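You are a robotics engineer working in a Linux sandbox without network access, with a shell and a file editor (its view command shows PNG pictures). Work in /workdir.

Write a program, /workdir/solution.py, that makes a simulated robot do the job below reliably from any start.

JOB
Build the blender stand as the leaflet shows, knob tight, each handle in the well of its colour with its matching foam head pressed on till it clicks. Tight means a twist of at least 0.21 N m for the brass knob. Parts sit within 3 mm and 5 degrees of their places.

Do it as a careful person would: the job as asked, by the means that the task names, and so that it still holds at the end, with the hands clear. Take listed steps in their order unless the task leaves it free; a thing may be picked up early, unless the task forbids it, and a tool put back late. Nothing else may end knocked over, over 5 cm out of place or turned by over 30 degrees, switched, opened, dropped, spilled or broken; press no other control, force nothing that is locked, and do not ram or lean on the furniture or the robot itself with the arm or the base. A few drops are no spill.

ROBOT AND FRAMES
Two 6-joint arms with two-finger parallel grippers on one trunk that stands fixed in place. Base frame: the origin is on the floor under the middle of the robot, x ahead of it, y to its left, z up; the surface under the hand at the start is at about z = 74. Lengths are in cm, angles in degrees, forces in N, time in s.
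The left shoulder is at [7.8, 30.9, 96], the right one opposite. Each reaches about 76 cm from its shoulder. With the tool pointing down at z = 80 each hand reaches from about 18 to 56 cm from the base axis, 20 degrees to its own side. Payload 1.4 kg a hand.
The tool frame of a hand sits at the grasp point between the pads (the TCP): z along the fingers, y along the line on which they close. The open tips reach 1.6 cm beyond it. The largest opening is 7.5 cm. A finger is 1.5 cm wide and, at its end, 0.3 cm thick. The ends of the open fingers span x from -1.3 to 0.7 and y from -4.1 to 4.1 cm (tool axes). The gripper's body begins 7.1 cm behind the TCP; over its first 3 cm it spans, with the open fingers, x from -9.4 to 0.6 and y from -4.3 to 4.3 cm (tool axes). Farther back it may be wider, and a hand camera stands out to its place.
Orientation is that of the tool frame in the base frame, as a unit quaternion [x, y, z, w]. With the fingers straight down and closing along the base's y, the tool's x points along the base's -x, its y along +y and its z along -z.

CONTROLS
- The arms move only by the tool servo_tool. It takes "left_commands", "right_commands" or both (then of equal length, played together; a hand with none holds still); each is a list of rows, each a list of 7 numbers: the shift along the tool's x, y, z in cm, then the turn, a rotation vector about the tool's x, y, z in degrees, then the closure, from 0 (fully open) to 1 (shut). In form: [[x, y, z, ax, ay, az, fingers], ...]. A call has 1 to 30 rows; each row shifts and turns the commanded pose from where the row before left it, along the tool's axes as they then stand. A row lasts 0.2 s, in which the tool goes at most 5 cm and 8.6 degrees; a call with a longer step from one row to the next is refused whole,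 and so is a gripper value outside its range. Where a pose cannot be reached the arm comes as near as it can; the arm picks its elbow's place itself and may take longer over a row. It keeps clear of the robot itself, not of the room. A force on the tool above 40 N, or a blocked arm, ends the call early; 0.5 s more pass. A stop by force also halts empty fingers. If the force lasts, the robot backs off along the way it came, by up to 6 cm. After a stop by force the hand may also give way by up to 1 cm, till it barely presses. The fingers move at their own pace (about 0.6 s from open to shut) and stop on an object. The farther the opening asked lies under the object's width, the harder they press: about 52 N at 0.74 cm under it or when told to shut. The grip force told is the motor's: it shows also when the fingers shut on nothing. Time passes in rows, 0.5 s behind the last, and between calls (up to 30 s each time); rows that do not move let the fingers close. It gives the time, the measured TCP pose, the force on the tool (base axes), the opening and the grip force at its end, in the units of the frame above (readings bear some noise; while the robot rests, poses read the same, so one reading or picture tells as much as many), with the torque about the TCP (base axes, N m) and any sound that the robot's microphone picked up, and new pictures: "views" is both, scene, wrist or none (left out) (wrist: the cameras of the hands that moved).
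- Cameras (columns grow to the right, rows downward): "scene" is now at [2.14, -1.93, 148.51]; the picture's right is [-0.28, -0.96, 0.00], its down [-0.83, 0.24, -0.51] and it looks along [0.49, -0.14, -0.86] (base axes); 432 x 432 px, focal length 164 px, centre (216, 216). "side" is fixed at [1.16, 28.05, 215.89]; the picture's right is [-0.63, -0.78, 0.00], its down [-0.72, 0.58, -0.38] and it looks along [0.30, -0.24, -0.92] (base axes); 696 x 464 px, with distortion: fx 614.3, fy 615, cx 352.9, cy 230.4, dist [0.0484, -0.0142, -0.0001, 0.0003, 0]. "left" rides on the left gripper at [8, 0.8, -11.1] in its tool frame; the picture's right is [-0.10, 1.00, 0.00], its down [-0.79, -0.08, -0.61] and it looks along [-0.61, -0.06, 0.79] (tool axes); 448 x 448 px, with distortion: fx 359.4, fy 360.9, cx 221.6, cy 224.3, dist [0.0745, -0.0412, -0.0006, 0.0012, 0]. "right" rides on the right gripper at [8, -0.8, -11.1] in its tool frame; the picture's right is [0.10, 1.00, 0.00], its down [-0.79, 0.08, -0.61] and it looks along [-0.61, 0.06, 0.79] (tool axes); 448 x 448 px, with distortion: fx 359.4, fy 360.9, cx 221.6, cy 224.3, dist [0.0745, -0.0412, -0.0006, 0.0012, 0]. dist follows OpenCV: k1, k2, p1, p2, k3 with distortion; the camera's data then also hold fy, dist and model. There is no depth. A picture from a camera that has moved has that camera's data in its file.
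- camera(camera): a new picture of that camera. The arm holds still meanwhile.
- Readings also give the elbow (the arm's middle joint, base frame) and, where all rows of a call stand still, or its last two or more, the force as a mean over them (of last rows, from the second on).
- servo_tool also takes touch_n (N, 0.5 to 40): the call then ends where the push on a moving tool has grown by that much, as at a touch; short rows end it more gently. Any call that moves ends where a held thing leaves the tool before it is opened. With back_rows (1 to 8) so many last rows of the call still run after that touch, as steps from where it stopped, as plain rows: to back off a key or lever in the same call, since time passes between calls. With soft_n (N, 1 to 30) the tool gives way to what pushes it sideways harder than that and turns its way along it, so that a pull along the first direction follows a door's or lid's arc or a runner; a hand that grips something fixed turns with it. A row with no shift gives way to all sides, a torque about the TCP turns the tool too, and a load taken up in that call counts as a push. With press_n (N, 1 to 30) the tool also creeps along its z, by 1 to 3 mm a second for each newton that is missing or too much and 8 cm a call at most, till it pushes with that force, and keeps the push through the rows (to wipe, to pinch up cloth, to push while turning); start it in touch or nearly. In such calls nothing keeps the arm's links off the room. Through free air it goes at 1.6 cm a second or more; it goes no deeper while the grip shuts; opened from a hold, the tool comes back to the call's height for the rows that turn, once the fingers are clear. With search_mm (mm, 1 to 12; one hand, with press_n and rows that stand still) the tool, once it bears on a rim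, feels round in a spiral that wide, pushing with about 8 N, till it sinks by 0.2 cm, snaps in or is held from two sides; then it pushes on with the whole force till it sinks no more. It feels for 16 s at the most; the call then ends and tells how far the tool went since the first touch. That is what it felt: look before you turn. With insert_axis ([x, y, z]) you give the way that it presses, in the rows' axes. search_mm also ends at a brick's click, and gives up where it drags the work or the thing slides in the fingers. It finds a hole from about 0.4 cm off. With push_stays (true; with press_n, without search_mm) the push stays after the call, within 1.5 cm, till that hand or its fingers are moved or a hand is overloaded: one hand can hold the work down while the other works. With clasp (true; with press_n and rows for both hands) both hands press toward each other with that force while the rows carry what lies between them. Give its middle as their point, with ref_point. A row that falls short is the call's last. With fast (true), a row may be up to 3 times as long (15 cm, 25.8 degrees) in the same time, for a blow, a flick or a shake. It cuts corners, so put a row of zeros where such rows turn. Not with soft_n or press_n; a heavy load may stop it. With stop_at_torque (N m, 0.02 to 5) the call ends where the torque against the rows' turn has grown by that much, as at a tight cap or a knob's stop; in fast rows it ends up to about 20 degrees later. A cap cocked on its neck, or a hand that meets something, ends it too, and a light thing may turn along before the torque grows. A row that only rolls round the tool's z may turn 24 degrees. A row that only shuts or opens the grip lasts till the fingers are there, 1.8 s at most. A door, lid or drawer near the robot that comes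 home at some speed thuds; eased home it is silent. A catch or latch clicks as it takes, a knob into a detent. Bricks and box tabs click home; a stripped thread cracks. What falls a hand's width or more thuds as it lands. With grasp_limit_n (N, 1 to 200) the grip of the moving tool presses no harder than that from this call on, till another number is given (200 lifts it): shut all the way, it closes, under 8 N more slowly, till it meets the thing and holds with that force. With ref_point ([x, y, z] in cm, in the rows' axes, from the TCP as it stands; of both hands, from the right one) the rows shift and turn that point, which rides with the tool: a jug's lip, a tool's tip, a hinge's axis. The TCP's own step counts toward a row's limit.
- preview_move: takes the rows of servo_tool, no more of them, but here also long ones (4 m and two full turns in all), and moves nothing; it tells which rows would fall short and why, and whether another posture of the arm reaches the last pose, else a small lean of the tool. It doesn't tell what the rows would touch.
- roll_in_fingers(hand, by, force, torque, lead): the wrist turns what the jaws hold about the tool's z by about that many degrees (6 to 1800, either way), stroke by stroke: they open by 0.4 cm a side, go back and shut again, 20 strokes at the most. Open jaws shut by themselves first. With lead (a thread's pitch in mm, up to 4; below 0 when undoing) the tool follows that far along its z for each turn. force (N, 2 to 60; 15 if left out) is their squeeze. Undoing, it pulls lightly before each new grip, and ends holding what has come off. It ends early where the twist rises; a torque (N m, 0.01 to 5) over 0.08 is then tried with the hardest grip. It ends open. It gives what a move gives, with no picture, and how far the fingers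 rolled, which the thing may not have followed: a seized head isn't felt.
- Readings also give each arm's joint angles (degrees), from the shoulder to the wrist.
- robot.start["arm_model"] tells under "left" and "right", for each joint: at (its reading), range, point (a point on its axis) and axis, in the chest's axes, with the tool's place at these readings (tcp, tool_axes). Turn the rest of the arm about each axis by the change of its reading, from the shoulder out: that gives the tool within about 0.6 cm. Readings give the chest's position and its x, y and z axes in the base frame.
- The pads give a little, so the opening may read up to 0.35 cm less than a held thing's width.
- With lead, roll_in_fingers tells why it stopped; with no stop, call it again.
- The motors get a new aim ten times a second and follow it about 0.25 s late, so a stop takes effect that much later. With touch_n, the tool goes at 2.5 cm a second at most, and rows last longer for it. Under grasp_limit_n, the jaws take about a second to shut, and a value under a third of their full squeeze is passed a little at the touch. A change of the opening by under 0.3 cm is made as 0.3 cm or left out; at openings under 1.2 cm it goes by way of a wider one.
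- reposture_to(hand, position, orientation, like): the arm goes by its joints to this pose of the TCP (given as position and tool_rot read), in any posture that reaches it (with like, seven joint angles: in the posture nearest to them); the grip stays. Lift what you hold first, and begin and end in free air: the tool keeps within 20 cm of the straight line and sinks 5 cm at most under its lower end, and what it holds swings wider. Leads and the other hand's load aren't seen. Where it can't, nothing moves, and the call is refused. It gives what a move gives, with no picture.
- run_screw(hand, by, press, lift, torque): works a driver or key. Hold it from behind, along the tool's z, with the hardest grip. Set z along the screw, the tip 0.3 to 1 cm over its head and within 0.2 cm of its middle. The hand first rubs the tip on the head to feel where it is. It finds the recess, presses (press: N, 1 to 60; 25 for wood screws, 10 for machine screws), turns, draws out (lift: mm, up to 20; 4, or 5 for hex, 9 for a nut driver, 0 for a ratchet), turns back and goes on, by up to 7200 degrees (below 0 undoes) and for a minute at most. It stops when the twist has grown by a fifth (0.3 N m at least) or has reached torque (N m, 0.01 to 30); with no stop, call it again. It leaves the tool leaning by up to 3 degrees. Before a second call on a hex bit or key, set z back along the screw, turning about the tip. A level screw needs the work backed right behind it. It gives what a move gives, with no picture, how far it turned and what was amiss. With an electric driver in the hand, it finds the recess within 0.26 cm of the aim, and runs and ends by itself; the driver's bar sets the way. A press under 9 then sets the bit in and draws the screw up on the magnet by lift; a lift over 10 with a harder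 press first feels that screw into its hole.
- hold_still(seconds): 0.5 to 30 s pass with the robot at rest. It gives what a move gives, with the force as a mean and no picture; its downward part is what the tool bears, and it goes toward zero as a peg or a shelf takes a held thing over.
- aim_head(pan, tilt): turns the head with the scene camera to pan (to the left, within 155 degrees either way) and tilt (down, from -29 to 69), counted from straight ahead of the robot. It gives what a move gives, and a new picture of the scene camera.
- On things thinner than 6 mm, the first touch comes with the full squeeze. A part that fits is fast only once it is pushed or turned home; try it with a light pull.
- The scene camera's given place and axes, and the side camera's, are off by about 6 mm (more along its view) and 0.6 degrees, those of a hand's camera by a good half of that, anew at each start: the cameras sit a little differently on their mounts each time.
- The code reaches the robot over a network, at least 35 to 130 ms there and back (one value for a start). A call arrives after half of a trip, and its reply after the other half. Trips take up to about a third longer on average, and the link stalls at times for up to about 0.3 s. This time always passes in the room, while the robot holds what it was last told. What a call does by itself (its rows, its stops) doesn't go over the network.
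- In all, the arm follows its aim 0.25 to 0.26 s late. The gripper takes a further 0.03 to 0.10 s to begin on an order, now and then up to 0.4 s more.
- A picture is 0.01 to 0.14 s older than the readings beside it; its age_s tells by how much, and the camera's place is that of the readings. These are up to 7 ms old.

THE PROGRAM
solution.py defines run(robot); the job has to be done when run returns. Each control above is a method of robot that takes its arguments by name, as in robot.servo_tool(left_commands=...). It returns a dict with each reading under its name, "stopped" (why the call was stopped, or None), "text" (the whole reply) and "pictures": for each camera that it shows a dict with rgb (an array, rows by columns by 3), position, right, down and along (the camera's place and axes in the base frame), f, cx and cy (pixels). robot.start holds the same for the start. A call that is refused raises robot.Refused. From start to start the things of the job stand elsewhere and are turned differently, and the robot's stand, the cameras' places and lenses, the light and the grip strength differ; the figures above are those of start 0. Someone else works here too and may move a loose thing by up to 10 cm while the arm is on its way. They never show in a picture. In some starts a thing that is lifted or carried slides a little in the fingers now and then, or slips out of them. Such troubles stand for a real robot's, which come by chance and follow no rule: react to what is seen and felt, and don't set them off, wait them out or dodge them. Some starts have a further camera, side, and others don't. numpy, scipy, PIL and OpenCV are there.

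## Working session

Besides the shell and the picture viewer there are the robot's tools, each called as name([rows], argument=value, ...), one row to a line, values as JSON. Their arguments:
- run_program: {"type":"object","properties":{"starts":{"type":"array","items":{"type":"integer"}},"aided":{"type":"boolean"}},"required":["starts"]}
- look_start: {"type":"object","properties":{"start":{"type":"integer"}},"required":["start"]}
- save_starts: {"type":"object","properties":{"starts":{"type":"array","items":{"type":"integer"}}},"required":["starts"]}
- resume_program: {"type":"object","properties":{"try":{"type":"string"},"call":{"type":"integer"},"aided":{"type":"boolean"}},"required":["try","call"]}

Start 0 reads:
t: 0.0
left_position: [27.37, 43.61, 96.93]
left_tool_rot: [-0.005, 1.0, 0.001, -0.005]
left_wrist_force: [0.2, -0.4, -0.1]
left_ft_torque: [0.0, 0.01, 0.0]
left_finger_gap: 7.51
left_gripper_force: 0.0
left_joint angles: [-27.7, 4.8, 0.0, 102.2, 73.5, 90.4, -27.1]
left_elbow: [9.69, 31.91, 122.31]
right_position: [32.63, -22.23, 97.08]
right_tool_rot: [-0.005, 1.0, 0.004, 0.002]
right_wrist_force: [-0.8, -0.9, -0.2]
right_ft_torque: [0.03, 0.02, 0.04]
right_finger_gap: 7.51
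right_gripper_force: 0.1
right_joint angles: [14.0, 10.3, 0.0, 95.4, 74.1, 89.7, 13.3]
right_elbow: [12.51, -28.39, 122.02]
chest position: [-0.01, 0.0, 95.99]
chest axes: [[1.0, 0.0, 0.0], [0.0, 1.0, 0.0], [0.0, 0.0, 1.0]]
head pan, tilt: [-16.0, 59.5]
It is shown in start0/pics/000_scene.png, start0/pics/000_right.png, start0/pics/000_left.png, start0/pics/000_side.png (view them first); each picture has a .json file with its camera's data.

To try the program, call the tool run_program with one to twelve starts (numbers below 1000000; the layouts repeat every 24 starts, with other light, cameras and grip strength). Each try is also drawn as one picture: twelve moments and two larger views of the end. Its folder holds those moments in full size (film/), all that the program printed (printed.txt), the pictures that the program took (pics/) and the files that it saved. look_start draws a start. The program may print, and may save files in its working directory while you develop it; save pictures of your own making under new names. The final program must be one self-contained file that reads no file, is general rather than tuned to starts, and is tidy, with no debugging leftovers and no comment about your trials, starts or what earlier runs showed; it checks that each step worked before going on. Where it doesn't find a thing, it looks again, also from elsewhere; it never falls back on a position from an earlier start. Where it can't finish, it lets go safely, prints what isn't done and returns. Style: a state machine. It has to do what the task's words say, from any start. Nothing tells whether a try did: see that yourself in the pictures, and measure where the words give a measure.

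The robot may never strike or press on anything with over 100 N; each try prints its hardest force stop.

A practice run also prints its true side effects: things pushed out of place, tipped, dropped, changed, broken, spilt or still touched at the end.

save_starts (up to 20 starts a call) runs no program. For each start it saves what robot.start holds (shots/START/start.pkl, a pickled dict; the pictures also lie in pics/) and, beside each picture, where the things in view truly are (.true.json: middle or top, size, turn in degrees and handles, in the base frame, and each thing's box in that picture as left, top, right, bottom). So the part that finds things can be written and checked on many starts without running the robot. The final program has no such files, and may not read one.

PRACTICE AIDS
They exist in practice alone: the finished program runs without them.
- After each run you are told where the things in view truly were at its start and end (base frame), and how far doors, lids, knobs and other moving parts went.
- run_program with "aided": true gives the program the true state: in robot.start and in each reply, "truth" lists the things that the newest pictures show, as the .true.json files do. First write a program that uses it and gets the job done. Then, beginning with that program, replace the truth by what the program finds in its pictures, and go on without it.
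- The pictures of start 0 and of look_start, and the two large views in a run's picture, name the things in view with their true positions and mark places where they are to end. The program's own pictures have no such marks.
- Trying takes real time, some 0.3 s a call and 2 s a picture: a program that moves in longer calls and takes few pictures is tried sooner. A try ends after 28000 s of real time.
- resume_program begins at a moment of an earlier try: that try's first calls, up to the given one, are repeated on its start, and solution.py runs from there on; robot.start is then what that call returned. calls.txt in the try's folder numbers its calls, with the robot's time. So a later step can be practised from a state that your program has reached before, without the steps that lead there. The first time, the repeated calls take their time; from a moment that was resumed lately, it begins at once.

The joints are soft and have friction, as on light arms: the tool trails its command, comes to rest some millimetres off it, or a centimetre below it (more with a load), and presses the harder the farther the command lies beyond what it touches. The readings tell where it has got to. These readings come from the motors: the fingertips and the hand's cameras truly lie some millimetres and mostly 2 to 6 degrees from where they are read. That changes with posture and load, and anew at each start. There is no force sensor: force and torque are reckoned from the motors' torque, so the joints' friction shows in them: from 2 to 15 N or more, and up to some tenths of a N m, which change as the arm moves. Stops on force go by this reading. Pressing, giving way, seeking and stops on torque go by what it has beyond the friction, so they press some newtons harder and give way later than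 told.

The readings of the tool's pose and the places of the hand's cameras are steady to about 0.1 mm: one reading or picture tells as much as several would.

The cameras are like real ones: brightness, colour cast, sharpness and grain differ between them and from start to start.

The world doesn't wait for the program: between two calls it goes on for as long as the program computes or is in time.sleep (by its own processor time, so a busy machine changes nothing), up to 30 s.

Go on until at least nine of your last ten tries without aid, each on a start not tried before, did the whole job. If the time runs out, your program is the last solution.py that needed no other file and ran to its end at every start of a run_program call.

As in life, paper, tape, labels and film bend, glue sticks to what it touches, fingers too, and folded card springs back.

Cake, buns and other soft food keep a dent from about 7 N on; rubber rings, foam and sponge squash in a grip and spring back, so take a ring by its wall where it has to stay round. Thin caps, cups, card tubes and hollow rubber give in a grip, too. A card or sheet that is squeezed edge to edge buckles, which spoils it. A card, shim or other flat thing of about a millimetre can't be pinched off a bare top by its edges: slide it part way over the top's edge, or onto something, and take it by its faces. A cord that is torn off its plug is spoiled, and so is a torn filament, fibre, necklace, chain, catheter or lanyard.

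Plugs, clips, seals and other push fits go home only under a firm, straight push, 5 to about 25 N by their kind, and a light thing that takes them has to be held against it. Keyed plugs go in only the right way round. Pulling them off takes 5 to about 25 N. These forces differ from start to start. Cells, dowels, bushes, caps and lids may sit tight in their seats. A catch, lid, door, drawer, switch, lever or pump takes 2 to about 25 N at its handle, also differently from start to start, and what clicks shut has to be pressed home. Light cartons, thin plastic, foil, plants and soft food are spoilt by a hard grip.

```bash
cd /workdir; ls -laR . | head -50; nproc; free -g; python3 -c "import cv2, scipy, numpy; print(cv2.__version__, scipy.__version__, numpy.__version__)"; python3 --version; pip list 2>/dev/null
```

```text
.:
total 16
drwxr-xr-x  4 agent agent 4096 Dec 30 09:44 .
drwxr-xr-x 22 root  root  4096 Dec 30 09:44 ..
drwxr-xr-x  2 agent agent 4096 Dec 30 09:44 pics
drwxr-xr-x  3 agent agent 4096 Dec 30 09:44 start0

./pics:
total 8
drwxr-xr-x 2 agent agent 4096 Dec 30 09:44 .
drwxr-xr-x 4 agent agent 4096 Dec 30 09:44 ..

./start0:
total 12
drwxr-xr-x 3 agent agent 4096 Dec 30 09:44 .
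drwxr-xr-x 4 agent agent 4096 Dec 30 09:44 ..
drwxr-xr-x 2 agent agent 4096 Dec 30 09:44 pics

./start0/pics:
total 1216
drwxr-xr-x 2 agent agent   4096 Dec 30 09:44 .
drwxr-xr-x 3 agent agent   4096 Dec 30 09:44 ..
-rw-r--r-- 1 agent agent    274 Jan  1  1970 000_left.json
-rw-r--r-- 1 agent agent 264882 Jan  1  1970 000_left.png
-rw-r--r-- 1 agent agent    274 Jan  1  1970 000_right.json
-rw-r--r-- 1 agent agent 266639 Jan  1  1970 000_right.png
-rw-r--r-- 1 agent agent    195 Jan  1  1970 000_scene.json
-rw-r--r-- 1 agent agent 256094 Jan  1  1970 000_scene.png
-rw-r--r-- 1 agent agent    275 Jan  1  1970 000_side.json
-rw-r--r-- 1 agent agent 425069 Jan  1  1970 000_side.png
2
               total        used        free      shared  buff/cache   available
Mem:               3           0           3           0           0           3
Swap:              0           0           0
4.12.0 1.16.1 2.3.5
Python 3.13.15
```

View /workdir/start0/pics/000_scene.png

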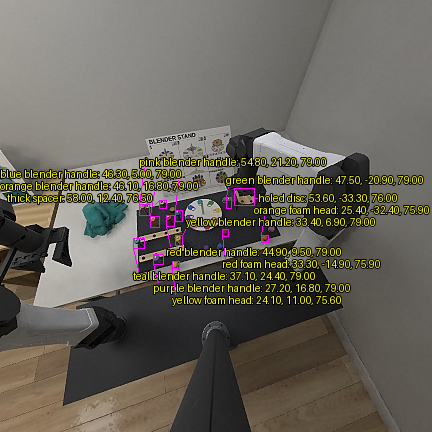

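View /workdir/start0/pics/000_right.png

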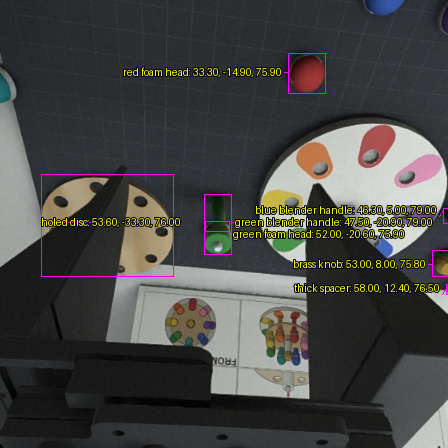

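View /workdir/start0/pics/000_left.png

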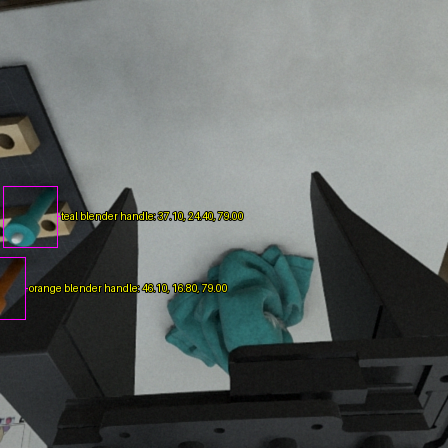

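View /workdir/start0/pics/000_side.png

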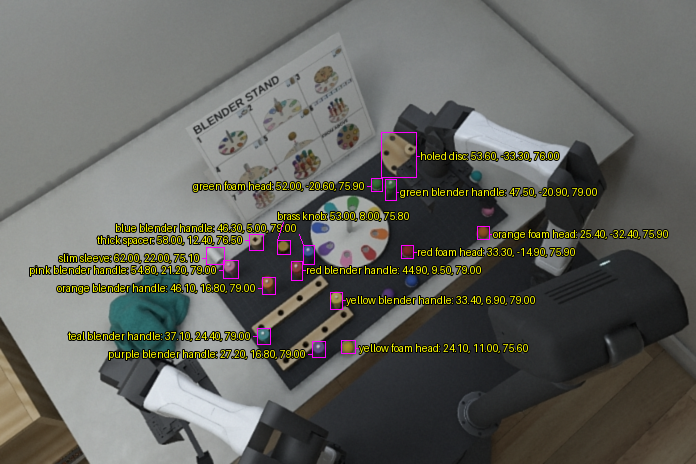

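save_starts(starts=[0,1,2,3,4,5,6,7,8,9,10,11])

```text
shots/0: start.pkl, pics/000_scene.true.json, pics/000_right.true.json, pics/000_left.true.json, pics/000_side.true.json
shots/1: start.pkl, pics/000_scene.true.json, pics/000_right.true.json, pics/000_left.true.json, pics/000_side.true.json
shots/2: start.pkl, pics/000_scene.true.json, pics/000_right.true.json, pics/000_left.true.json, pics/000_side.true.json
shots/3: start.pkl, pics/000_scene.true.json, pics/000_right.true.json, pics/000_left.true.json, pics/000_side.true.json
shots/4: start.pkl, pics/000_scene.true.json, pics/000_right.true.json, pics/000_left.true.json, pics/000_side.true.json
shots/5: start.pkl, pics/000_scene.true.json, pics/000_right.true.json, pics/000_left.true.json, pics/000_side.true.json
shots/6: start.pkl, pics/000_scene.true.json, pics/000_right.true.json, pics/000_left.true.json, pics/000_side.true.json
shots/7: start.pkl, pics/000_scene.true.json, pics/000_right.true.json, pics/000_left.true.json, pics/000_side.true.json
shots/8: start.pkl, pics/000_scene.true.json, pics/000_right.true.json, pics/000_left.true.json, pics/000_side.true.json
shots/9: start.pkl, pics/000_scene.true.json, pics/000_right.true.json, pics/000_left.true.json, pics/000_side.true.json
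shots/10: start.pkl, pics/000_scene.true.json, pics/000_right.true.json, pics/000_left.true.json, pics/000_side.true.json
shots/11: start.pkl, pics/000_scene.true.json, pics/000_right.true.json, pics/000_left.true.json, pics/000_side.true.json
```

```bash
cd /workdir; cat start0/pics/*.json
```

```text
{"position": [19.44, 44.34, 108.18], "right": [0.0874, 0.9962, 0.0017], "down": [0.7939, -0.0708, 0.604], "along": [0.6017, -0.0514, -0.797], "f": 359.4, "cx": 221.6, "cy": 224.3, "fy": 360.9, "dist": [0.0745, -0.0412, -0.0006, 0.0012, 0], "model": "radial", "age_s": 0.087}{"position": [24.6, -23.19, 108.11], "right": [-0.1081, 0.9941, 0.0074], "down": [0.784, 0.0807, 0.6156], "along": [0.6113, 0.0723, -0.7881], "f": 359.4, "cx": 221.6, "cy": 224.3, "fy": 360.9, "dist": [0.0745, -0.0412, -0.0006, 0.0012, 0], "model": "radial", "age_s": 0.089}{"position": [2.14, -1.93, 148.51], "right": [-0.2753, -0.9614, 0.0], "down": [-0.8287, 0.2373, -0.5069], "along": [0.4873, -0.1396, -0.862], "f": 163.6, "cx": 216.0, "cy": 216.0, "age_s": 0.099}{"position": [1.16, 28.05, 215.89], "right": [-0.6281, -0.7781, 0.0], "down": [-0.7195, 0.5808, -0.3808], "along": [0.2963, -0.2392, -0.9247], "f": 614.3, "cx": 352.9, "cy": 230.4, "fy": 615.0, "dist": [0.0484, -0.0142, -0.0001, 0.0003, 0], "model": "radial", "age_s": 0.083}
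```

```bash
cd /workdir; ls -R shots/0 shots/1; for c in scene right left side; do echo $c; cat shots/0/pics/000_$c.true.json; echo; done; python3 -c "
import pickle
d=pickle.load(open('shots/0/start.pkl','rb'))
for k,v in d.items():
    if k=='pictures':
        for c,p in v.items(): print(c,{a:(b if a!='rgb' else b.shape) for a,b in p.items()})
    else: print(k,repr(v))
"
```

```text
shots/0:
pics
start.pkl

shots/0/pics:
000_left.json
000_left.png
000_left.true.json
000_right.json
000_right.png
000_right.true.json
000_scene.json
000_scene.png
000_scene.true.json
000_side.json
000_side.png
000_side.true.json

shots/1:
pics
start.pkl

shots/1/pics:
000_left.json
000_left.png
000_left.true.json
000_right.json
000_right.png
000_right.true.json
000_scene.json
000_scene.png
000_scene.true.json
000_side.json
000_side.png
000_side.true.json
scene
{"time_s": 0.0, "things": [{"name": "thick spacer", "centre": [58.0, 12.4, 76.5], "size": [2.8, 2.8, 3.4], "yaw": -167.0, "tilt": 0, "foot_top_z": [74.8, 78.2], "box": [159, 200, 166, 208]}, {"name": "holed disc", "centre": [53.6, -33.3, 76.0], "size": [15.0, 15.0, 2.4], "yaw": -173.0, "tilt": 0, "foot_top_z": [74.8, 77.2], "box": [234, 188, 254, 205]}, {"name": "slim sleeve", "centre": [62.0, 22.0, 75.1], "size": [2.2, 2.2, 4.0], "yaw": 93.0, "tilt": 90, "foot_top_z": [73.6, 76.6]}, {"name": "red blender handle", "centre": [44.9, 9.5, 79.0], "size": [2.6, 2.5, 8.5], "yaw": -31.0, "tilt": 0, "foot_top_z": [74.8, 83.3], "box": [166, 215, 174, 226]}, {"name": "orange blender handle", "centre": [46.1, 16.8, 79.0], "size": [2.6, 2.5, 8.5], "yaw": 43.0, "tilt": 0, "foot_top_z": [74.8, 83.3], "box": [150, 216, 159, 227]}, {"name": "yellow blender handle", "centre": [33.4, 6.9, 79.0], "size": [2.6, 2.5, 8.5], "yaw": -60.0, "tilt": 0, "foot_top_z":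 [74.8, 83.3], "box": [175, 235, 182, 245]}, {"name": "green blender handle", "centre": [47.5, -20.9, 79.0], "size": [2.6, 2.5, 8.5], "yaw": -90.0, "tilt": 0, "foot_top_z": [74.8, 83.3], "box": [226, 197, 231, 208]}, {"name": "teal blender handle", "centre": [37.1, 24.4, 79.0], "size": [2.6, 2.5, 8.5], "yaw": -38.0, "tilt": 0, "foot_top_z": [74.8, 83.3], "box": [133, 238, 144, 248]}, {"name": "blue blender handle", "centre": [46.3, 5.0, 79.0], "size": [2.6, 2.5, 8.5], "yaw": 1.0, "tilt": 0, "foot_top_z": [74.8, 83.3], "box": [175, 210, 182, 221]}, {"name": "purple blender handle", "centre": [27.2, 16.8, 79.0], "size": [2.6, 2.5, 8.5], "yaw": 7.0, "tilt": 0, "foot_top_z": [74.8, 83.3], "box": [153, 254, 163, 264]}, {"name": "pink blender handle", "centre": [54.8, 21.2, 79.0], "size": [2.6, 2.5, 8.5], "yaw": 71.0, "tilt": 0, "foot_top_z": [74.8, 83.3], "box": [139, 204, 149, 215]}, {"name": "brass knob", "centre": [53.0, 8.0, 75.8], "size": [3.0, 3.0, 2.0], "yaw": -90.0, "tilt": 0, "foot_top_z": [74.8, 76.8]}, {"name": "red foam head", "centre": [33.3, -14.9, 75.9], "size": [2.8, 2.8, 2.3], "yaw": 134.0, "tilt": 0, "foot_top_z": [74.8, 77.1], "box": [222, 229, 228, 236]}, {"name": "orange foam head", "centre": [25.4, -32.4, 75.9], "size": [2.8, 2.8, 2.3], "yaw": 82.0, "tilt": 0, "foot_top_z": [74.8, 77.1], "box": [261, 235, 268, 242]}, {"name": "yellow foam head", "centre": [24.1, 11.0, 75.6], "size": [2.8, 2.8, 2.3], "yaw": 77.0, "tilt": 27, "foot_top_z": [73.8, 77.4], "box": [172, 261, 179, 268]}, {"name": "green foam head", "centre": [52.0, -20.6, 75.9], "size": [2.8, 2.8, 2.3], "yaw": -126.0, "tilt": 0, "foot_top_z": [74.8, 77.1]}]}
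right
{"time_s": 0.0, "things": [{"name": "thick spacer", "centre": [58.0, 12.4, 76.5], "size": [2.8, 2.8, 3.4], "yaw": -167.0, "tilt": 0, "foot_top_z": [74.8, 78.2], "box": [446, 284, 449, 294]}, {"name": "holed disc", "centre": [53.6, -33.3, 76.0], "size": [15.0, 15.0, 2.4], "yaw": -173.0, "tilt": 0, "foot_top_z": [74.8, 77.2], "box": [41, 174, 173, 276]}, {"name": "slim sleeve", "centre": [62.0, 22.0, 75.1], "size": [2.2, 2.2, 4.0], "yaw": 93.0, "tilt": 90, "foot_top_z": [73.6, 76.6]}, {"name": "red blender handle", "centre": [44.9, 9.5, 79.0], "size": [2.6, 2.5, 8.5], "yaw": -31.0, "tilt": 0, "foot_top_z": [74.8, 83.3]}, {"name": "orange blender handle", "centre": [46.1, 16.8, 79.0], "size": [2.6, 2.5, 8.5], "yaw": 43.0, "tilt": 0, "foot_top_z": [74.8, 83.3]}, {"name": "yellow blender handle", "centre": [33.4, 6.9, 79.0], "size": [2.6, 2.5, 8.5], "yaw": -60.0, "tilt": 0, "foot_top_z": [74.8, 83.3]}, {"name": "green blender handle", "centre": [47.5, -20.9, 79.0], "size": [2.6, 2.5, 8.5], "yaw": -90.0, "tilt": 0, "foot_top_z": [74.8, 83.3], "box": [204, 194, 231, 254]}, {"name": "teal blender handle", "centre": [37.1, 24.4, 79.0], "size": [2.6, 2.5, 8.5], "yaw": -38.0, "tilt": 0, "foot_top_z": [74.8, 83.3]}, {"name": "blue blender handle", "centre": [46.3, 5.0, 79.0], "size": [2.6, 2.5, 8.5], "yaw": 1.0, "tilt": 0, "foot_top_z": [74.8, 83.3], "box": [443, 208, 449, 223]}, {"name": "purple blender handle", "centre": [27.2, 16.8, 79.0], "size": [2.6, 2.5, 8.5], "yaw": 7.0, "tilt": 0, "foot_top_z": [74.8, 83.3]}, {"name": "pink blender handle", "centre": [54.8, 21.2, 79.0], "size": [2.6, 2.5, 8.5], "yaw": 71.0, "tilt": 0, "foot_top_z": [74.8, 83.3]}, {"name": "brass knob", "centre": [53.0, 8.0, 75.8], "size": [3.0, 3.0, 2.0], "yaw": -90.0, "tilt": 0, "foot_top_z": [74.8,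 76.8], "box": [432, 250, 449, 276]}, {"name": "red foam head", "centre": [33.3, -14.9, 75.9], "size": [2.8, 2.8, 2.3], "yaw": 134.0, "tilt": 0, "foot_top_z": [74.8, 77.1], "box": [288, 53, 325, 93]}, {"name": "orange foam head", "centre": [25.4, -32.4, 75.9], "size": [2.8, 2.8, 2.3], "yaw": 82.0, "tilt": 0, "foot_top_z": [74.8, 77.1]}, {"name": "yellow foam head", "centre": [24.1, 11.0, 75.6], "size": [2.8, 2.8, 2.3], "yaw": 77.0, "tilt": 27, "foot_top_z": [73.8, 77.4]}, {"name": "green foam head", "centre": [52.0, -20.6, 75.9], "size": [2.8, 2.8, 2.3], "yaw": -126.0, "tilt": 0, "foot_top_z": [74.8, 77.1], "box": [205, 221, 229, 231]}]}
left
{"time_s": 0.0, "things": [{"name": "thick spacer", "centre": [58.0, 12.4, 76.5], "size": [2.8, 2.8, 3.4], "yaw": -167.0, "tilt": 0, "foot_top_z": [74.8, 78.2]}, {"name": "holed disc", "centre": [53.6, -33.3, 76.0], "size": [15.0, 15.0, 2.4], "yaw": -173.0, "tilt": 0, "foot_top_z": [74.8, 77.2]}, {"name": "slim sleeve", "centre": [62.0, 22.0, 75.1], "size": [2.2, 2.2, 4.0], "yaw": 93.0, "tilt": 90, "foot_top_z": [73.6, 76.6]}, {"name": "red blender handle", "centre": [44.9, 9.5, 79.0], "size": [2.6, 2.5, 8.5], "yaw": -31.0, "tilt": 0, "foot_top_z": [74.8, 83.3]}, {"name": "orange blender handle", "centre": [46.1, 16.8, 79.0], "size": [2.6, 2.5, 8.5], "yaw": 43.0, "tilt": 0, "foot_top_z": [74.8, 83.3], "box": [-5, 257, 25, 319]}, {"name": "yellow blender handle", "centre": [33.4, 6.9, 79.0], "size": [2.6, 2.5, 8.5], "yaw": -60.0, "tilt": 0, "foot_top_z": [74.8, 83.3]}, {"name": "green blender handle", "centre": [47.5, -20.9, 79.0], "size": [2.6, 2.5, 8.5], "yaw": -90.0, "tilt": 0, "foot_top_z": [74.8, 83.3]}, {"name": "teal blender handle", "centre": [37.1, 24.4, 79.0], "size": [2.6, 2.5, 8.5], "yaw": -38.0, "tilt": 0, "foot_top_z":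 [74.8, 83.3], "box": [3, 186, 57, 247]}, {"name": "blue blender handle", "centre": [46.3, 5.0, 79.0], "size": [2.6, 2.5, 8.5], "yaw": 1.0, "tilt": 0, "foot_top_z": [74.8, 83.3]}, {"name": "purple blender handle", "centre": [27.2, 16.8, 79.0], "size": [2.6, 2.5, 8.5], "yaw": 7.0, "tilt": 0, "foot_top_z": [74.8, 83.3]}, {"name": "pink blender handle", "centre": [54.8, 21.2, 79.0], "size": [2.6, 2.5, 8.5], "yaw": 71.0, "tilt": 0, "foot_top_z": [74.8, 83.3]}, {"name": "brass knob", "centre": [53.0, 8.0, 75.8], "size": [3.0, 3.0, 2.0], "yaw": -90.0, "tilt": 0, "foot_top_z": [74.8, 76.8]}, {"name": "red foam head", "centre": [33.3, -14.9, 75.9], "size": [2.8, 2.8, 2.3], "yaw": 134.0, "tilt": 0, "foot_top_z": [74.8, 77.1]}, {"name": "orange foam head", "centre": [25.4, -32.4, 75.9], "size": [2.8, 2.8, 2.3], "yaw": 82.0, "tilt": 0, "foot_top_z": [74.8, 77.1]}, {"name": "yellow foam head", "centre": [24.1, 11.0, 75.6], "size": [2.8, 2.8, 2.3], "yaw": 77.0, "tilt": 27, "foot_top_z": [73.8, 77.4]}, {"name": "green foam head", "centre": [52.0, -20.6, 75.9], "size": [2.8, 2.8, 2.3], "yaw": -126.0, "tilt": 0, "foot_top_z": [74.8, 77.1]}]}
side
{"time_s": 0.0, "things": [{"name": "thick spacer", "centre": [58.0, 12.4, 76.5], "size": [2.8, 2.8, 3.4], "yaw": -167.0, "tilt": 0, "foot_top_z": [74.8, 78.2], "box": [249, 234, 263, 250]}, {"name": "holed disc", "centre": [53.6, -33.3, 76.0], "size": [15.0, 15.0, 2.4], "yaw": -173.0, "tilt": 0, "foot_top_z": [74.8, 77.2], "box": [381, 132, 416, 177]}, {"name": "slim sleeve", "centre": [62.0, 22.0, 75.1], "size": [2.2, 2.2, 4.0], "yaw": 93.0, "tilt": 90, "foot_top_z": [73.6, 76.6], "box": [206, 247, 224, 264]}, {"name": "red blender handle", "centre": [44.9, 9.5, 79.0], "size": [2.6, 2.5, 8.5], "yaw": -31.0, "tilt": 0, "foot_top_z": [74.8, 83.3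], "box": [291, 261, 302, 280]}, {"name": "orange blender handle", "centre": [46.1, 16.8, 79.0], "size": [2.6, 2.5, 8.5], "yaw": 43.0, "tilt": 0, "foot_top_z": [74.8, 83.3], "box": [262, 277, 275, 294]}, {"name": "yellow blender handle", "centre": [33.4, 6.9, 79.0], "size": [2.6, 2.5, 8.5], "yaw": -60.0, "tilt": 0, "foot_top_z": [74.8, 83.3], "box": [330, 292, 342, 309]}, {"name": "green blender handle", "centre": [47.5, -20.9, 79.0], "size": [2.6, 2.5, 8.5], "yaw": -90.0, "tilt": 0, "foot_top_z": [74.8, 83.3], "box": [385, 179, 396, 200]}, {"name": "teal blender handle", "centre": [37.1, 24.4, 79.0], "size": [2.6, 2.5, 8.5], "yaw": -38.0, "tilt": 0, "foot_top_z": [74.8, 83.3], "box": [257, 328, 270, 344]}, {"name": "blue blender handle", "centre": [46.3, 5.0, 79.0], "size": [2.6, 2.5, 8.5], "yaw": 1.0, "tilt": 0, "foot_top_z": [74.8, 83.3], "box": [303, 245, 314, 264]}, {"name": "purple blender handle", "centre": [27.2, 16.8, 79.0], "size": [2.6, 2.5, 8.5], "yaw": 7.0, "tilt": 0, "foot_top_z": [74.8, 83.3], "box": [312, 341, 325, 357]}, {"name": "pink blender handle", "centre": [54.8, 21.2, 79.0], "size": [2.6, 2.5, 8.5], "yaw": 71.0, "tilt": 0, "foot_top_z": [74.8, 83.3], "box": [223, 260, 238, 278]}, {"name": "brass knob", "centre": [53.0, 8.0, 75.8], "size": [3.0, 3.0, 2.0], "yaw": -90.0, "tilt": 0, "foot_top_z": [74.8, 76.8], "box": [277, 240, 290, 254]}, {"name": "red foam head", "centre": [33.3, -14.9, 75.9], "size": [2.8, 2.8, 2.3], "yaw": 134.0, "tilt": 0, "foot_top_z": [74.8, 77.1], "box": [401, 245, 413, 258]}, {"name": "orange foam head", "centre": [25.4, -32.4, 75.9], "size": [2.8, 2.8, 2.3], "yaw": 82.0, "tilt": 0, "foot_top_z": [74.8, 77.1], "box": [477, 226, 489, 239]}, {"name": "yellow foam head", "centre": [24.1, 11.0, 75.6], "size": [2.8, 2.8, 2.3], "yaw":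 77.0, "tilt": 27, "foot_top_z": [73.8, 77.4], "box": [341, 340, 355, 353]}, {"name": "green foam head", "centre": [52.0, -20.6, 75.9], "size": [2.8, 2.8, 2.3], "yaw": -126.0, "tilt": 0, "foot_top_z": [74.8, 77.1], "box": [371, 178, 382, 191]}]}
stopped None
text 't: 0.0\nleft_position: [27.37, 43.61, 96.93]\nleft_tool_rot: [-0.005, 1.0, 0.001, -0.005]\nleft_wrist_force: [0.2, -0.4, -0.1]\nleft_ft_torque: [0.0, 0.01, 0.0]\nleft_finger_gap: 7.51\nleft_gripper_force: 0.0\nleft_joint angles: [-27.7, 4.8, 0.0, 102.2, 73.5, 90.4, -27.1]\nleft_elbow: [9.69, 31.91, 122.31]\nright_position: [32.63, -22.23, 97.08]\nright_tool_rot: [-0.005, 1.0, 0.004, 0.002]\nright_wrist_force: [-0.8, -0.9, -0.2]\nright_ft_torque: [0.03, 0.02, 0.04]\nright_finger_gap: 7.51\nright_gripper_force: 0.1\nright_joint angles: [14.0, 10.3, 0.0, 95.4, 74.1, 89.7, 13.3]\nright_elbow: [12.51, -28.39, 122.02]\nchest position: [-0.01, 0.0, 95.99]\nchest axes: [[1.0, 0.0, 0.0], [0.0, 1.0, 0.0], [0.0, 0.0, 1.0]]\nhead pan, tilt: [-16.0, 59.5]'
t 0.0
left_position [27.37, 43.61, 96.93]
left_tool_rot [-0.005, 1.0, 0.001, -0.005]
left_wrist_force [0.2, -0.4, -0.1]
left_ft_torque [0.0, 0.01, 0.0]
left_finger_gap 7.51
left_gripper_force 0.0
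left_joint angles [-27.7, 4.8, 0.0, 102.2, 73.5, 90.4, -27.1]
left_elbow [9.69, 31.91, 122.31]
right_position [32.63, -22.23, 97.08]
right_tool_rot [-0.005, 1.0, 0.004, 0.002]
right_wrist_force [-0.8, -0.9, -0.2]
right_ft_torque [0.03, 0.02, 0.04]
right_finger_gap 7.51
right_gripper_force 0.1
right_joint angles [14.0, 10.3, 0.0, 95.4, 74.1, 89.7, 13.3]
right_elbow [12.51, -28.39, 122.02]
chest position [-0.01, 0.0, 95.99]
chest axes [[1.0, 0.0, 0.0], [0.0, 1.0, 0.0], [0.0, 0.0, 1.0]]
head pan, tilt [-16.0, 59.5]
scene {'position': array([  2.14,  -1.93, 148.51]), 'right': array([-0.2753, -0.9614,  0.    ]), 'down': array([-0.8287,  0.2373, -0.5069]), 'along': array([ 0.4873, -0.1396, -0.862 ]), 'f': 163.6, 'cx': 216.0, 'cy': 216.0, 'age_s': 0.099, 'rgb': (432, 432, 3)}
right {'position': array([ 24.6 , -23.19, 108.11]), 'right': array([-0.1081,  0.9941,  0.0074]), 'down': array([0.784 , 0.0807, 0.6156]), 'along': array([ 0.6113,  0.0723, -0.7881]), 'f': 359.4, 'cx': 221.6, 'cy': 224.3, 'fy': 360.9, 'dist': array([ 0.0745, -0.0412, -0.0006,  0.0012,  0.    ]), 'model': 'radial', 'age_s': 0.089, 'rgb': (448, 448, 3)}
left {'position': array([ 19.44,  44.34, 108.18]), 'right': array([0.0874, 0.9962, 0.0017]), 'down': array([ 0.7939, -0.0708,  0.604 ]), 'along': array([ 0.6017, -0.0514, -0.797 ]), 'f': 359.4, 'cx': 221.6, 'cy': 224.3, 'fy': 360.9, 'dist': array([ 0.0745, -0.0412, -0.0006,  0.0012,  0.    ]), 'model': 'radial', 'age_s': 0.087, 'rgb': (448, 448, 3)}
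side {'position': array([  1.16,  28.05, 215.89]), 'right': array([-0.6281, -0.7781,  0.    ]), 'down': array([-0.7195,  0.5808, -0.3808]), 'along': array([ 0.2963, -0.2392, -0.9247]), 'f': 614.3, 'cx': 352.9, 'cy': 230.4, 'fy': 615.0, 'dist': array([ 0.0484, -0.0142, -0.0001,  0.0003,  0.    ]), 'model': 'radial', 'age_s': 0.083, 'rgb': (464, 696, 3)}
arm_model {'left': {'at': [-27.7, 4.78, 0.0, 102.18, 73.54, 90.37, -27.11], 'range': [[-148.0, 173.0], [-88.0, 118.0], [0.0, 0.0], [2.0, 175.0], [-88.0, 88.0], [2.0, 178.0], [-118.0, 118.0]], 'point': [[6.0, 30.0, -4.09], [7.77, 30.93, 0.0], [7.77, 30.93, 0.0], [9.72, 31.95, 26.31], [32.02, 43.66, 24.9], [35.46, 45.46, 17.47], [31.92, 43.64, 13.97]], 'axis': [[0.0, 0.0, -1.0], [-0.4648, 0.8854, 0.0], [0.0, 0.0, 0.0], [-0.4648, 0.8854, 0.0], [-0.4648, 0.8854, 0.0], [0.8854, 0.4648, -0.0086], [0.0106, -0.0018, 0.9999]], 'slides': [False, False, False, False, False, False, False], 'tcp': [27.38, 43.61, 0.92], 'tool_axes': [[-0.9999, -0.0103, 0.0106], [-0.0103, 0.9999, 0.0019], [-0.0106, 0.0018, -0.9999]]}, 'right': {'at': [13.95, 10.26, 0.0, 95.44, 74.06, 89.68, 13.32], 'range': [[-148.0, 173.0], [-88.0, 118.0], [0.0, 0.0], [2.0, 175.0], [-88.0, 88.0], [2.0, 178.0], [-118.0, 118.0]], 'point': [[6.0, -30.0, -4.09], [7.94, -29.52, 0.0], [7.94, -29.52, 0.0], [12.5, -28.38, 25.98], [36.97, -22.3, 25.12], [40.83, -21.35, 17.74], [37.01, -22.27, 14.19]], 'axis': [[0.0, 0.0, 1.0], [-0.2411, 0.9705, 0.0], [0.0, 0.0, 0.0], [-0.2411, 0.9705, 0.0], [-0.2411, 0.9705, 0.0], [-0.9705, -0.2411, -0.0042], [0.0027, 0.0064, -1.0]], 'slides': [False, False, False, False, False, False, False], 'tcp': [32.64, -22.24, 1.08], 'tool_axes': [[-0.9999, -0.011, -0.0028], [-0.011, 0.9999, 0.0064], [0.0027, 0.0064, -1.0]]}}
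```

```bash
cd /workdir; mkdir -p v; cat > up.py <<'E'
import sys,cv2
# up.py in out scale [x0 y0 x1 y1]
im=cv2.imread(sys.argv[1]); s=float(sys.argv[3])
if len(sys.argv)>4:
    x0,y0,x1,y1=map(int,sys.argv[4:8]); im=im[y0:y1,x0:x1]
cv2.imwrite(sys.argv[2],cv2.resize(im,None,fx=s,fy=s,interpolation=cv2.INTER_CUBIC))
E
python3 up.py shots/0/pics/000_side.png v/a.png 3.5 170 20 540 400; python3 up.py shots/0/pics/000_right.png v/b.png 2.5;  python3 up.py shots/0/pics/000_scene.png v/c.png 6 110 110 310 300
```

```text
(no output)
```

View /workdir/v/a.png

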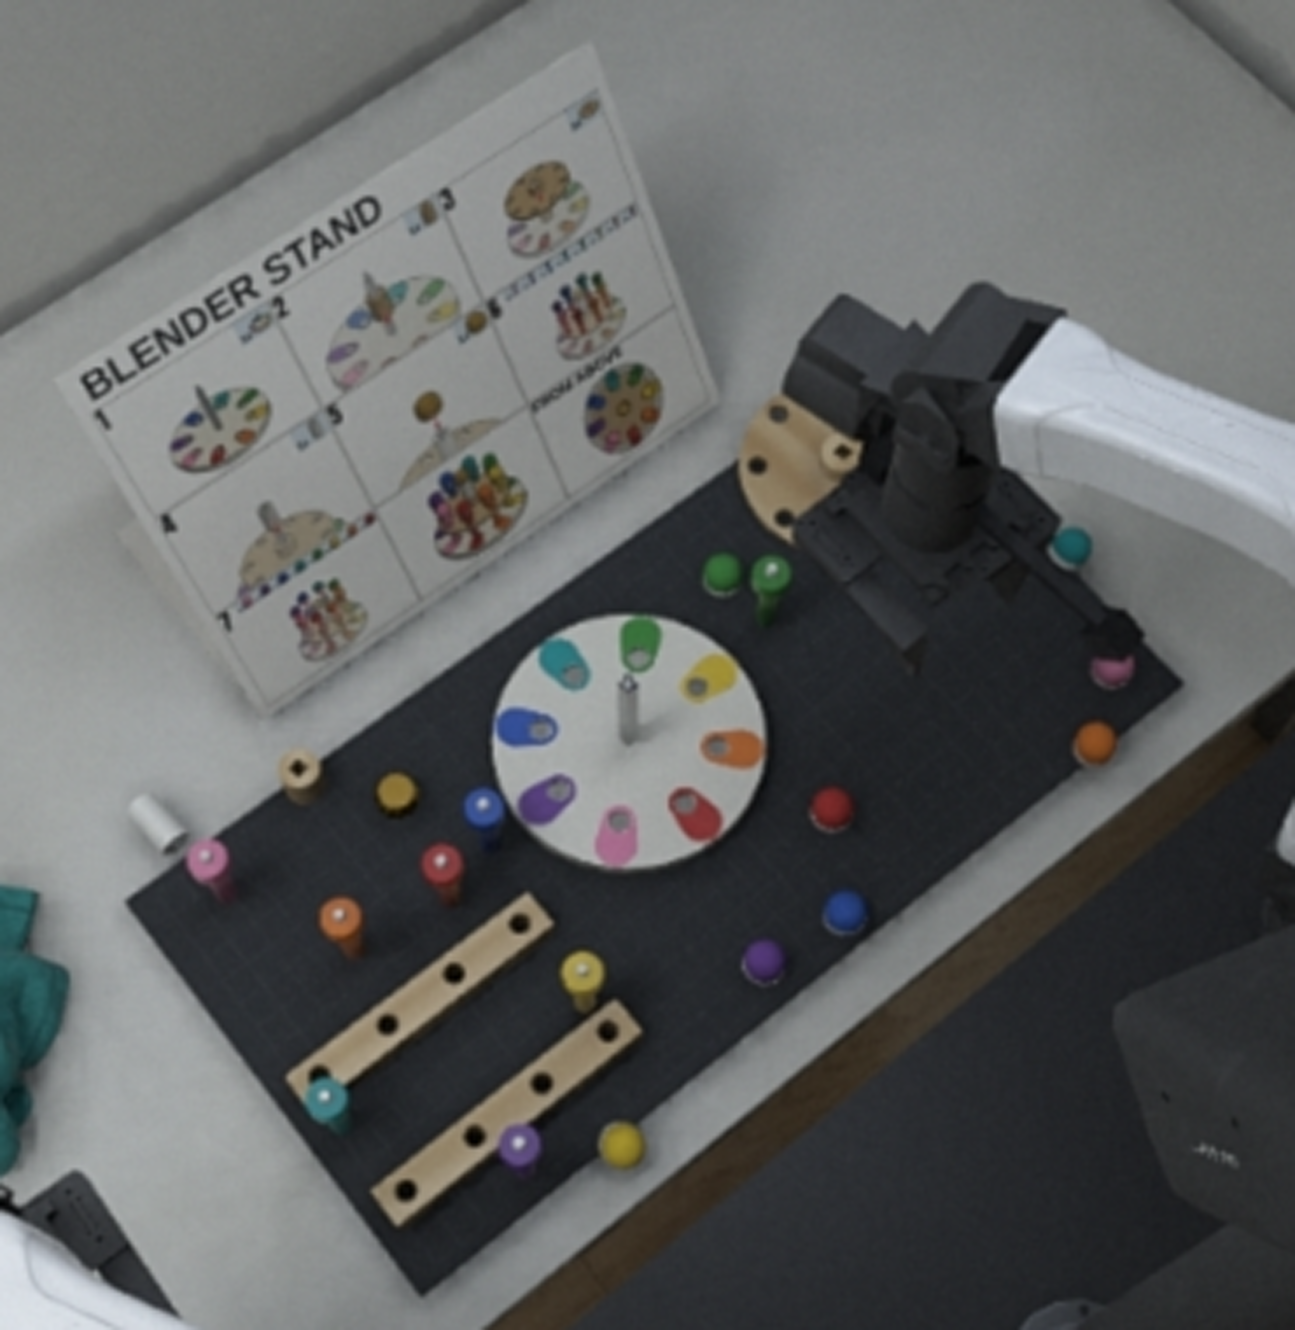

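View /workdir/v/b.png

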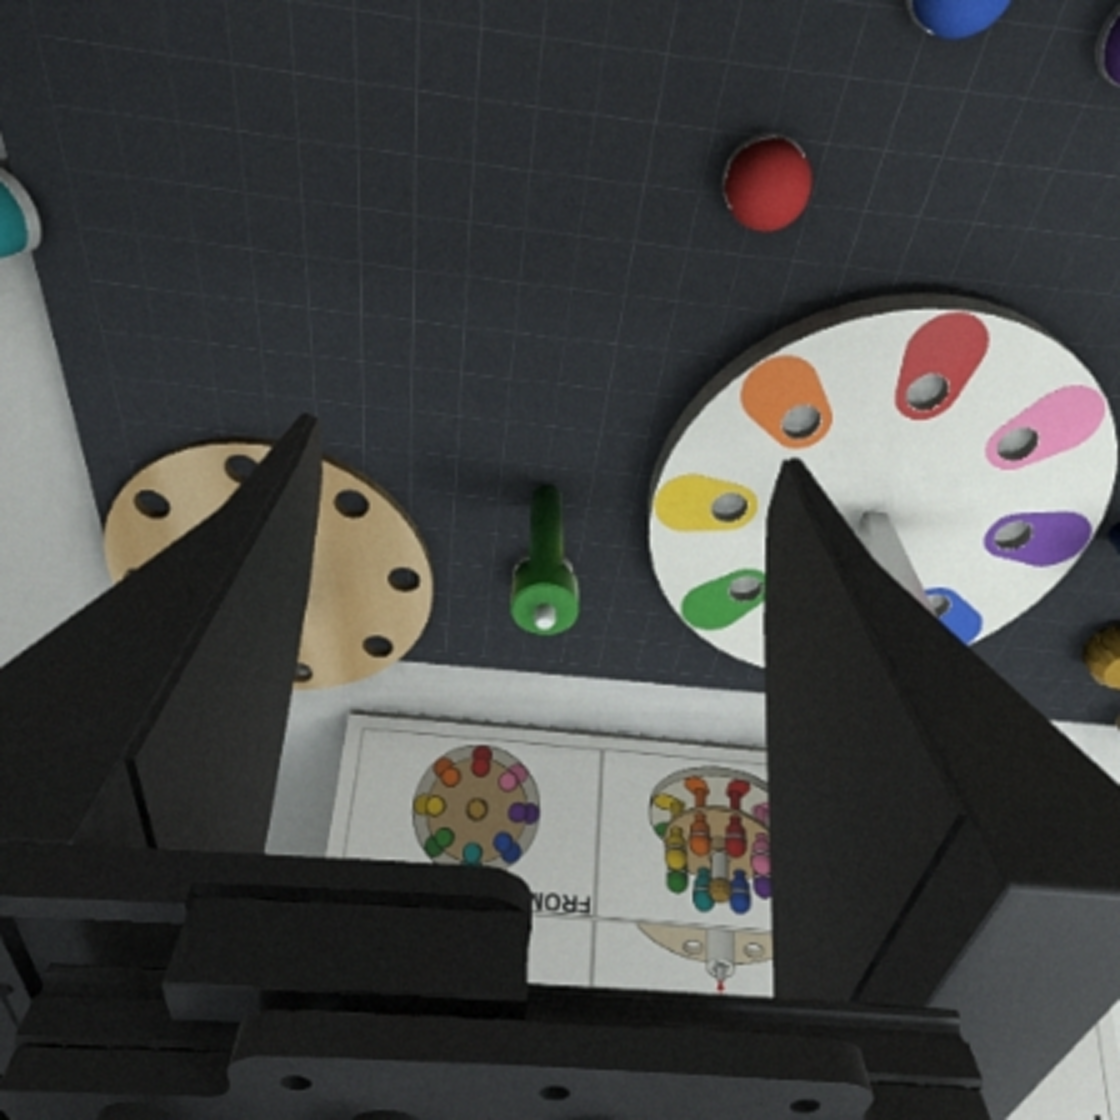

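View /workdir/v/c.png

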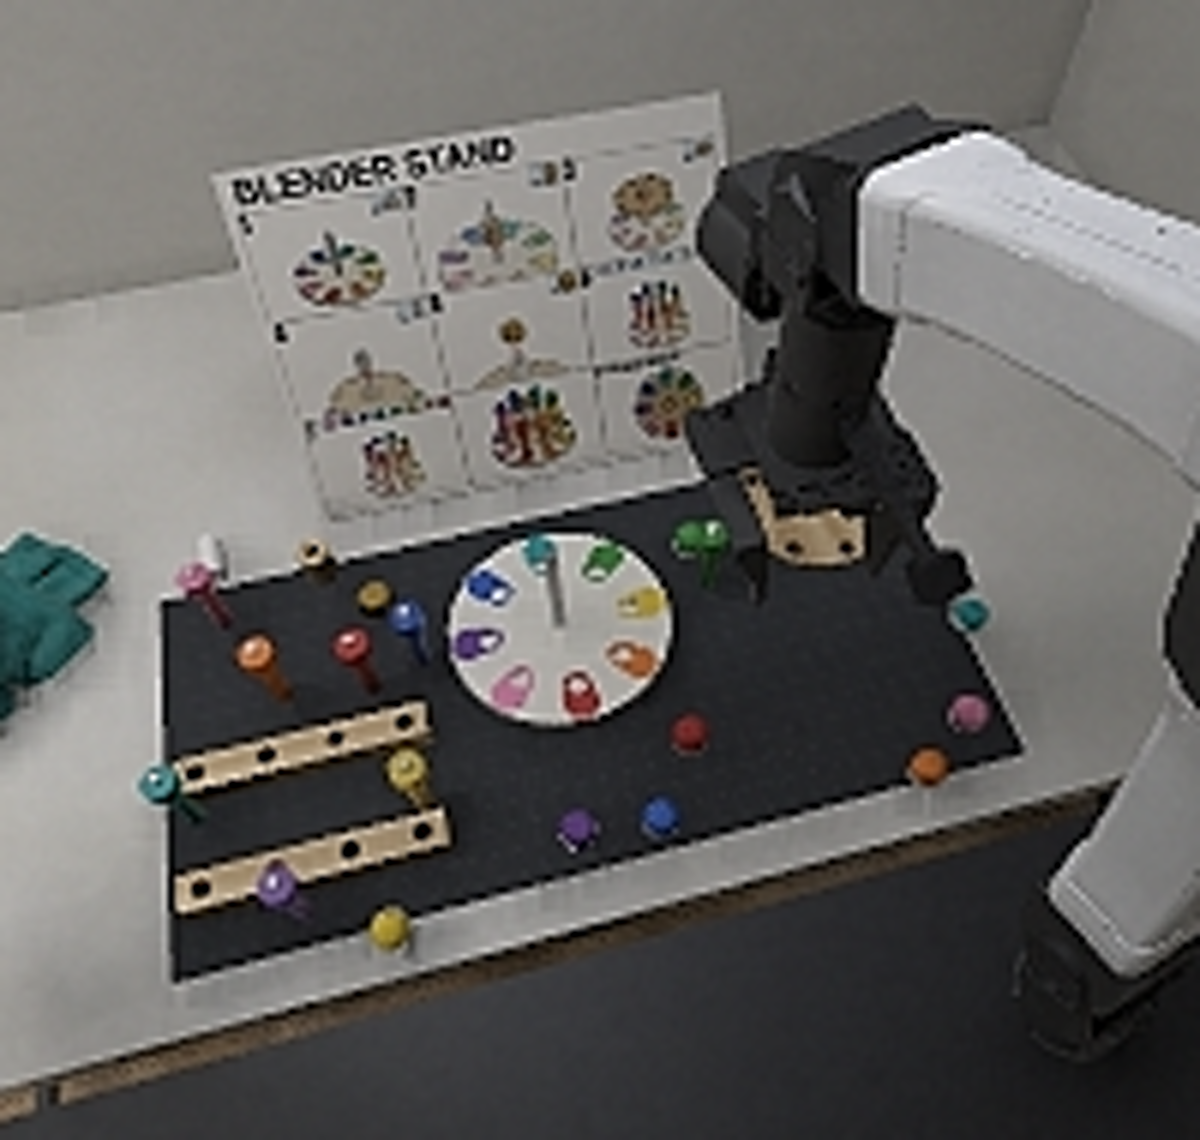

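save_starts(starts=[12,13,14,15,16,17,18,19,20,21,22,23])

```text
shots/12: start.pkl, pics/000_scene.true.json, pics/000_right.true.json, pics/000_left.true.json, pics/000_side.true.json
shots/13: start.pkl, pics/000_scene.true.json, pics/000_right.true.json, pics/000_left.true.json, pics/000_side.true.json
shots/14: start.pkl, pics/000_scene.true.json, pics/000_right.true.json, pics/000_left.true.json, pics/000_side.true.json
shots/15: start.pkl, pics/000_scene.true.json, pics/000_right.true.json, pics/000_left.true.json, pics/000_side.true.json
shots/16: start.pkl, pics/000_scene.true.json, pics/000_right.true.json, pics/000_left.true.json, pics/000_side.true.json
shots/17: start.pkl, pics/000_scene.true.json, pics/000_right.true.json, pics/000_left.true.json, pics/000_side.true.json
shots/18: start.pkl, pics/000_scene.true.json, pics/000_right.true.json, pics/000_left.true.json, pics/000_side.true.json
shots/19: start.pkl, pics/000_scene.true.json, pics/000_right.true.json, pics/000_left.true.json, pics/000_side.true.json
shots/20: start.pkl, pics/000_scene.true.json, pics/000_right.true.json, pics/000_left.true.json, pics/000_side.true.json
shots/21: start.pkl, pics/000_scene.true.json, pics/000_right.true.json, pics/000_left.true.json, pics/000_side.true.json
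shots/22: start.pkl, pics/000_scene.true.json, pics/000_right.true.json, pics/000_left.true.json, pics/000_side.true.json
shots/23: start.pkl, pics/000_scene.true.json, pics/000_right.true.json, pics/000_left.true.json, pics/000_side.true.json
```

```bash
cd /workdir; cat > mont.py <<'E'
import sys,cv2,numpy as np
def mont(ims,cols,out):
    h=max(i.shape[0] for i in ims); w=max(i.shape[1] for i in ims)
    rows=(len(ims)+cols-1)//cols
    M=np.zeros((rows*h,cols*w,3),np.uint8)
    for k,i in enumerate(ims):
        r,c=divmod(k,cols); M[r*h:r*h+i.shape[0],c*w:c*w+i.shape[1]]=i
    cv2.imwrite(out,M)
if __name__=='__main__':
    out=sys.argv[1]; cols=int(sys.argv[2]); s=float(sys.argv[3])
    ims=[]
    for f in sys.argv[4:]:
        i=cv2.resize(cv2.imread(f),None,fx=s,fy=s,interpolation=cv2.INTER_CUBIC)
        cv2.putText(i,f.split('/')[-1][:-4],(3,14),0,0.5,(0,255,255),1); ims.append(i)
    mont(ims,cols,out)
E
python3 - <<'E'
import cv2,os,json
from mont import mont
ims=[]
for s in range(12):
    im=cv2.imread(f'shots/{s}/pics/000_scene.png')[110:320,90:340]
    im=cv2.resize(im,None,fx=2.4,fy=2.4,interpolation=cv2.INTER_CUBIC)
    cv2.putText(im,str(s)+(' side' if os.path.exists(f'shots/{s}/pics/000_side.png') else ''),(5,25),0,0.8,(0,255,255),2)
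    ims.append(im)
mont(ims[:6],3,'v/a.png');mont(ims[6:],3,'v/b.png')
E
```

```text
(no output)
```

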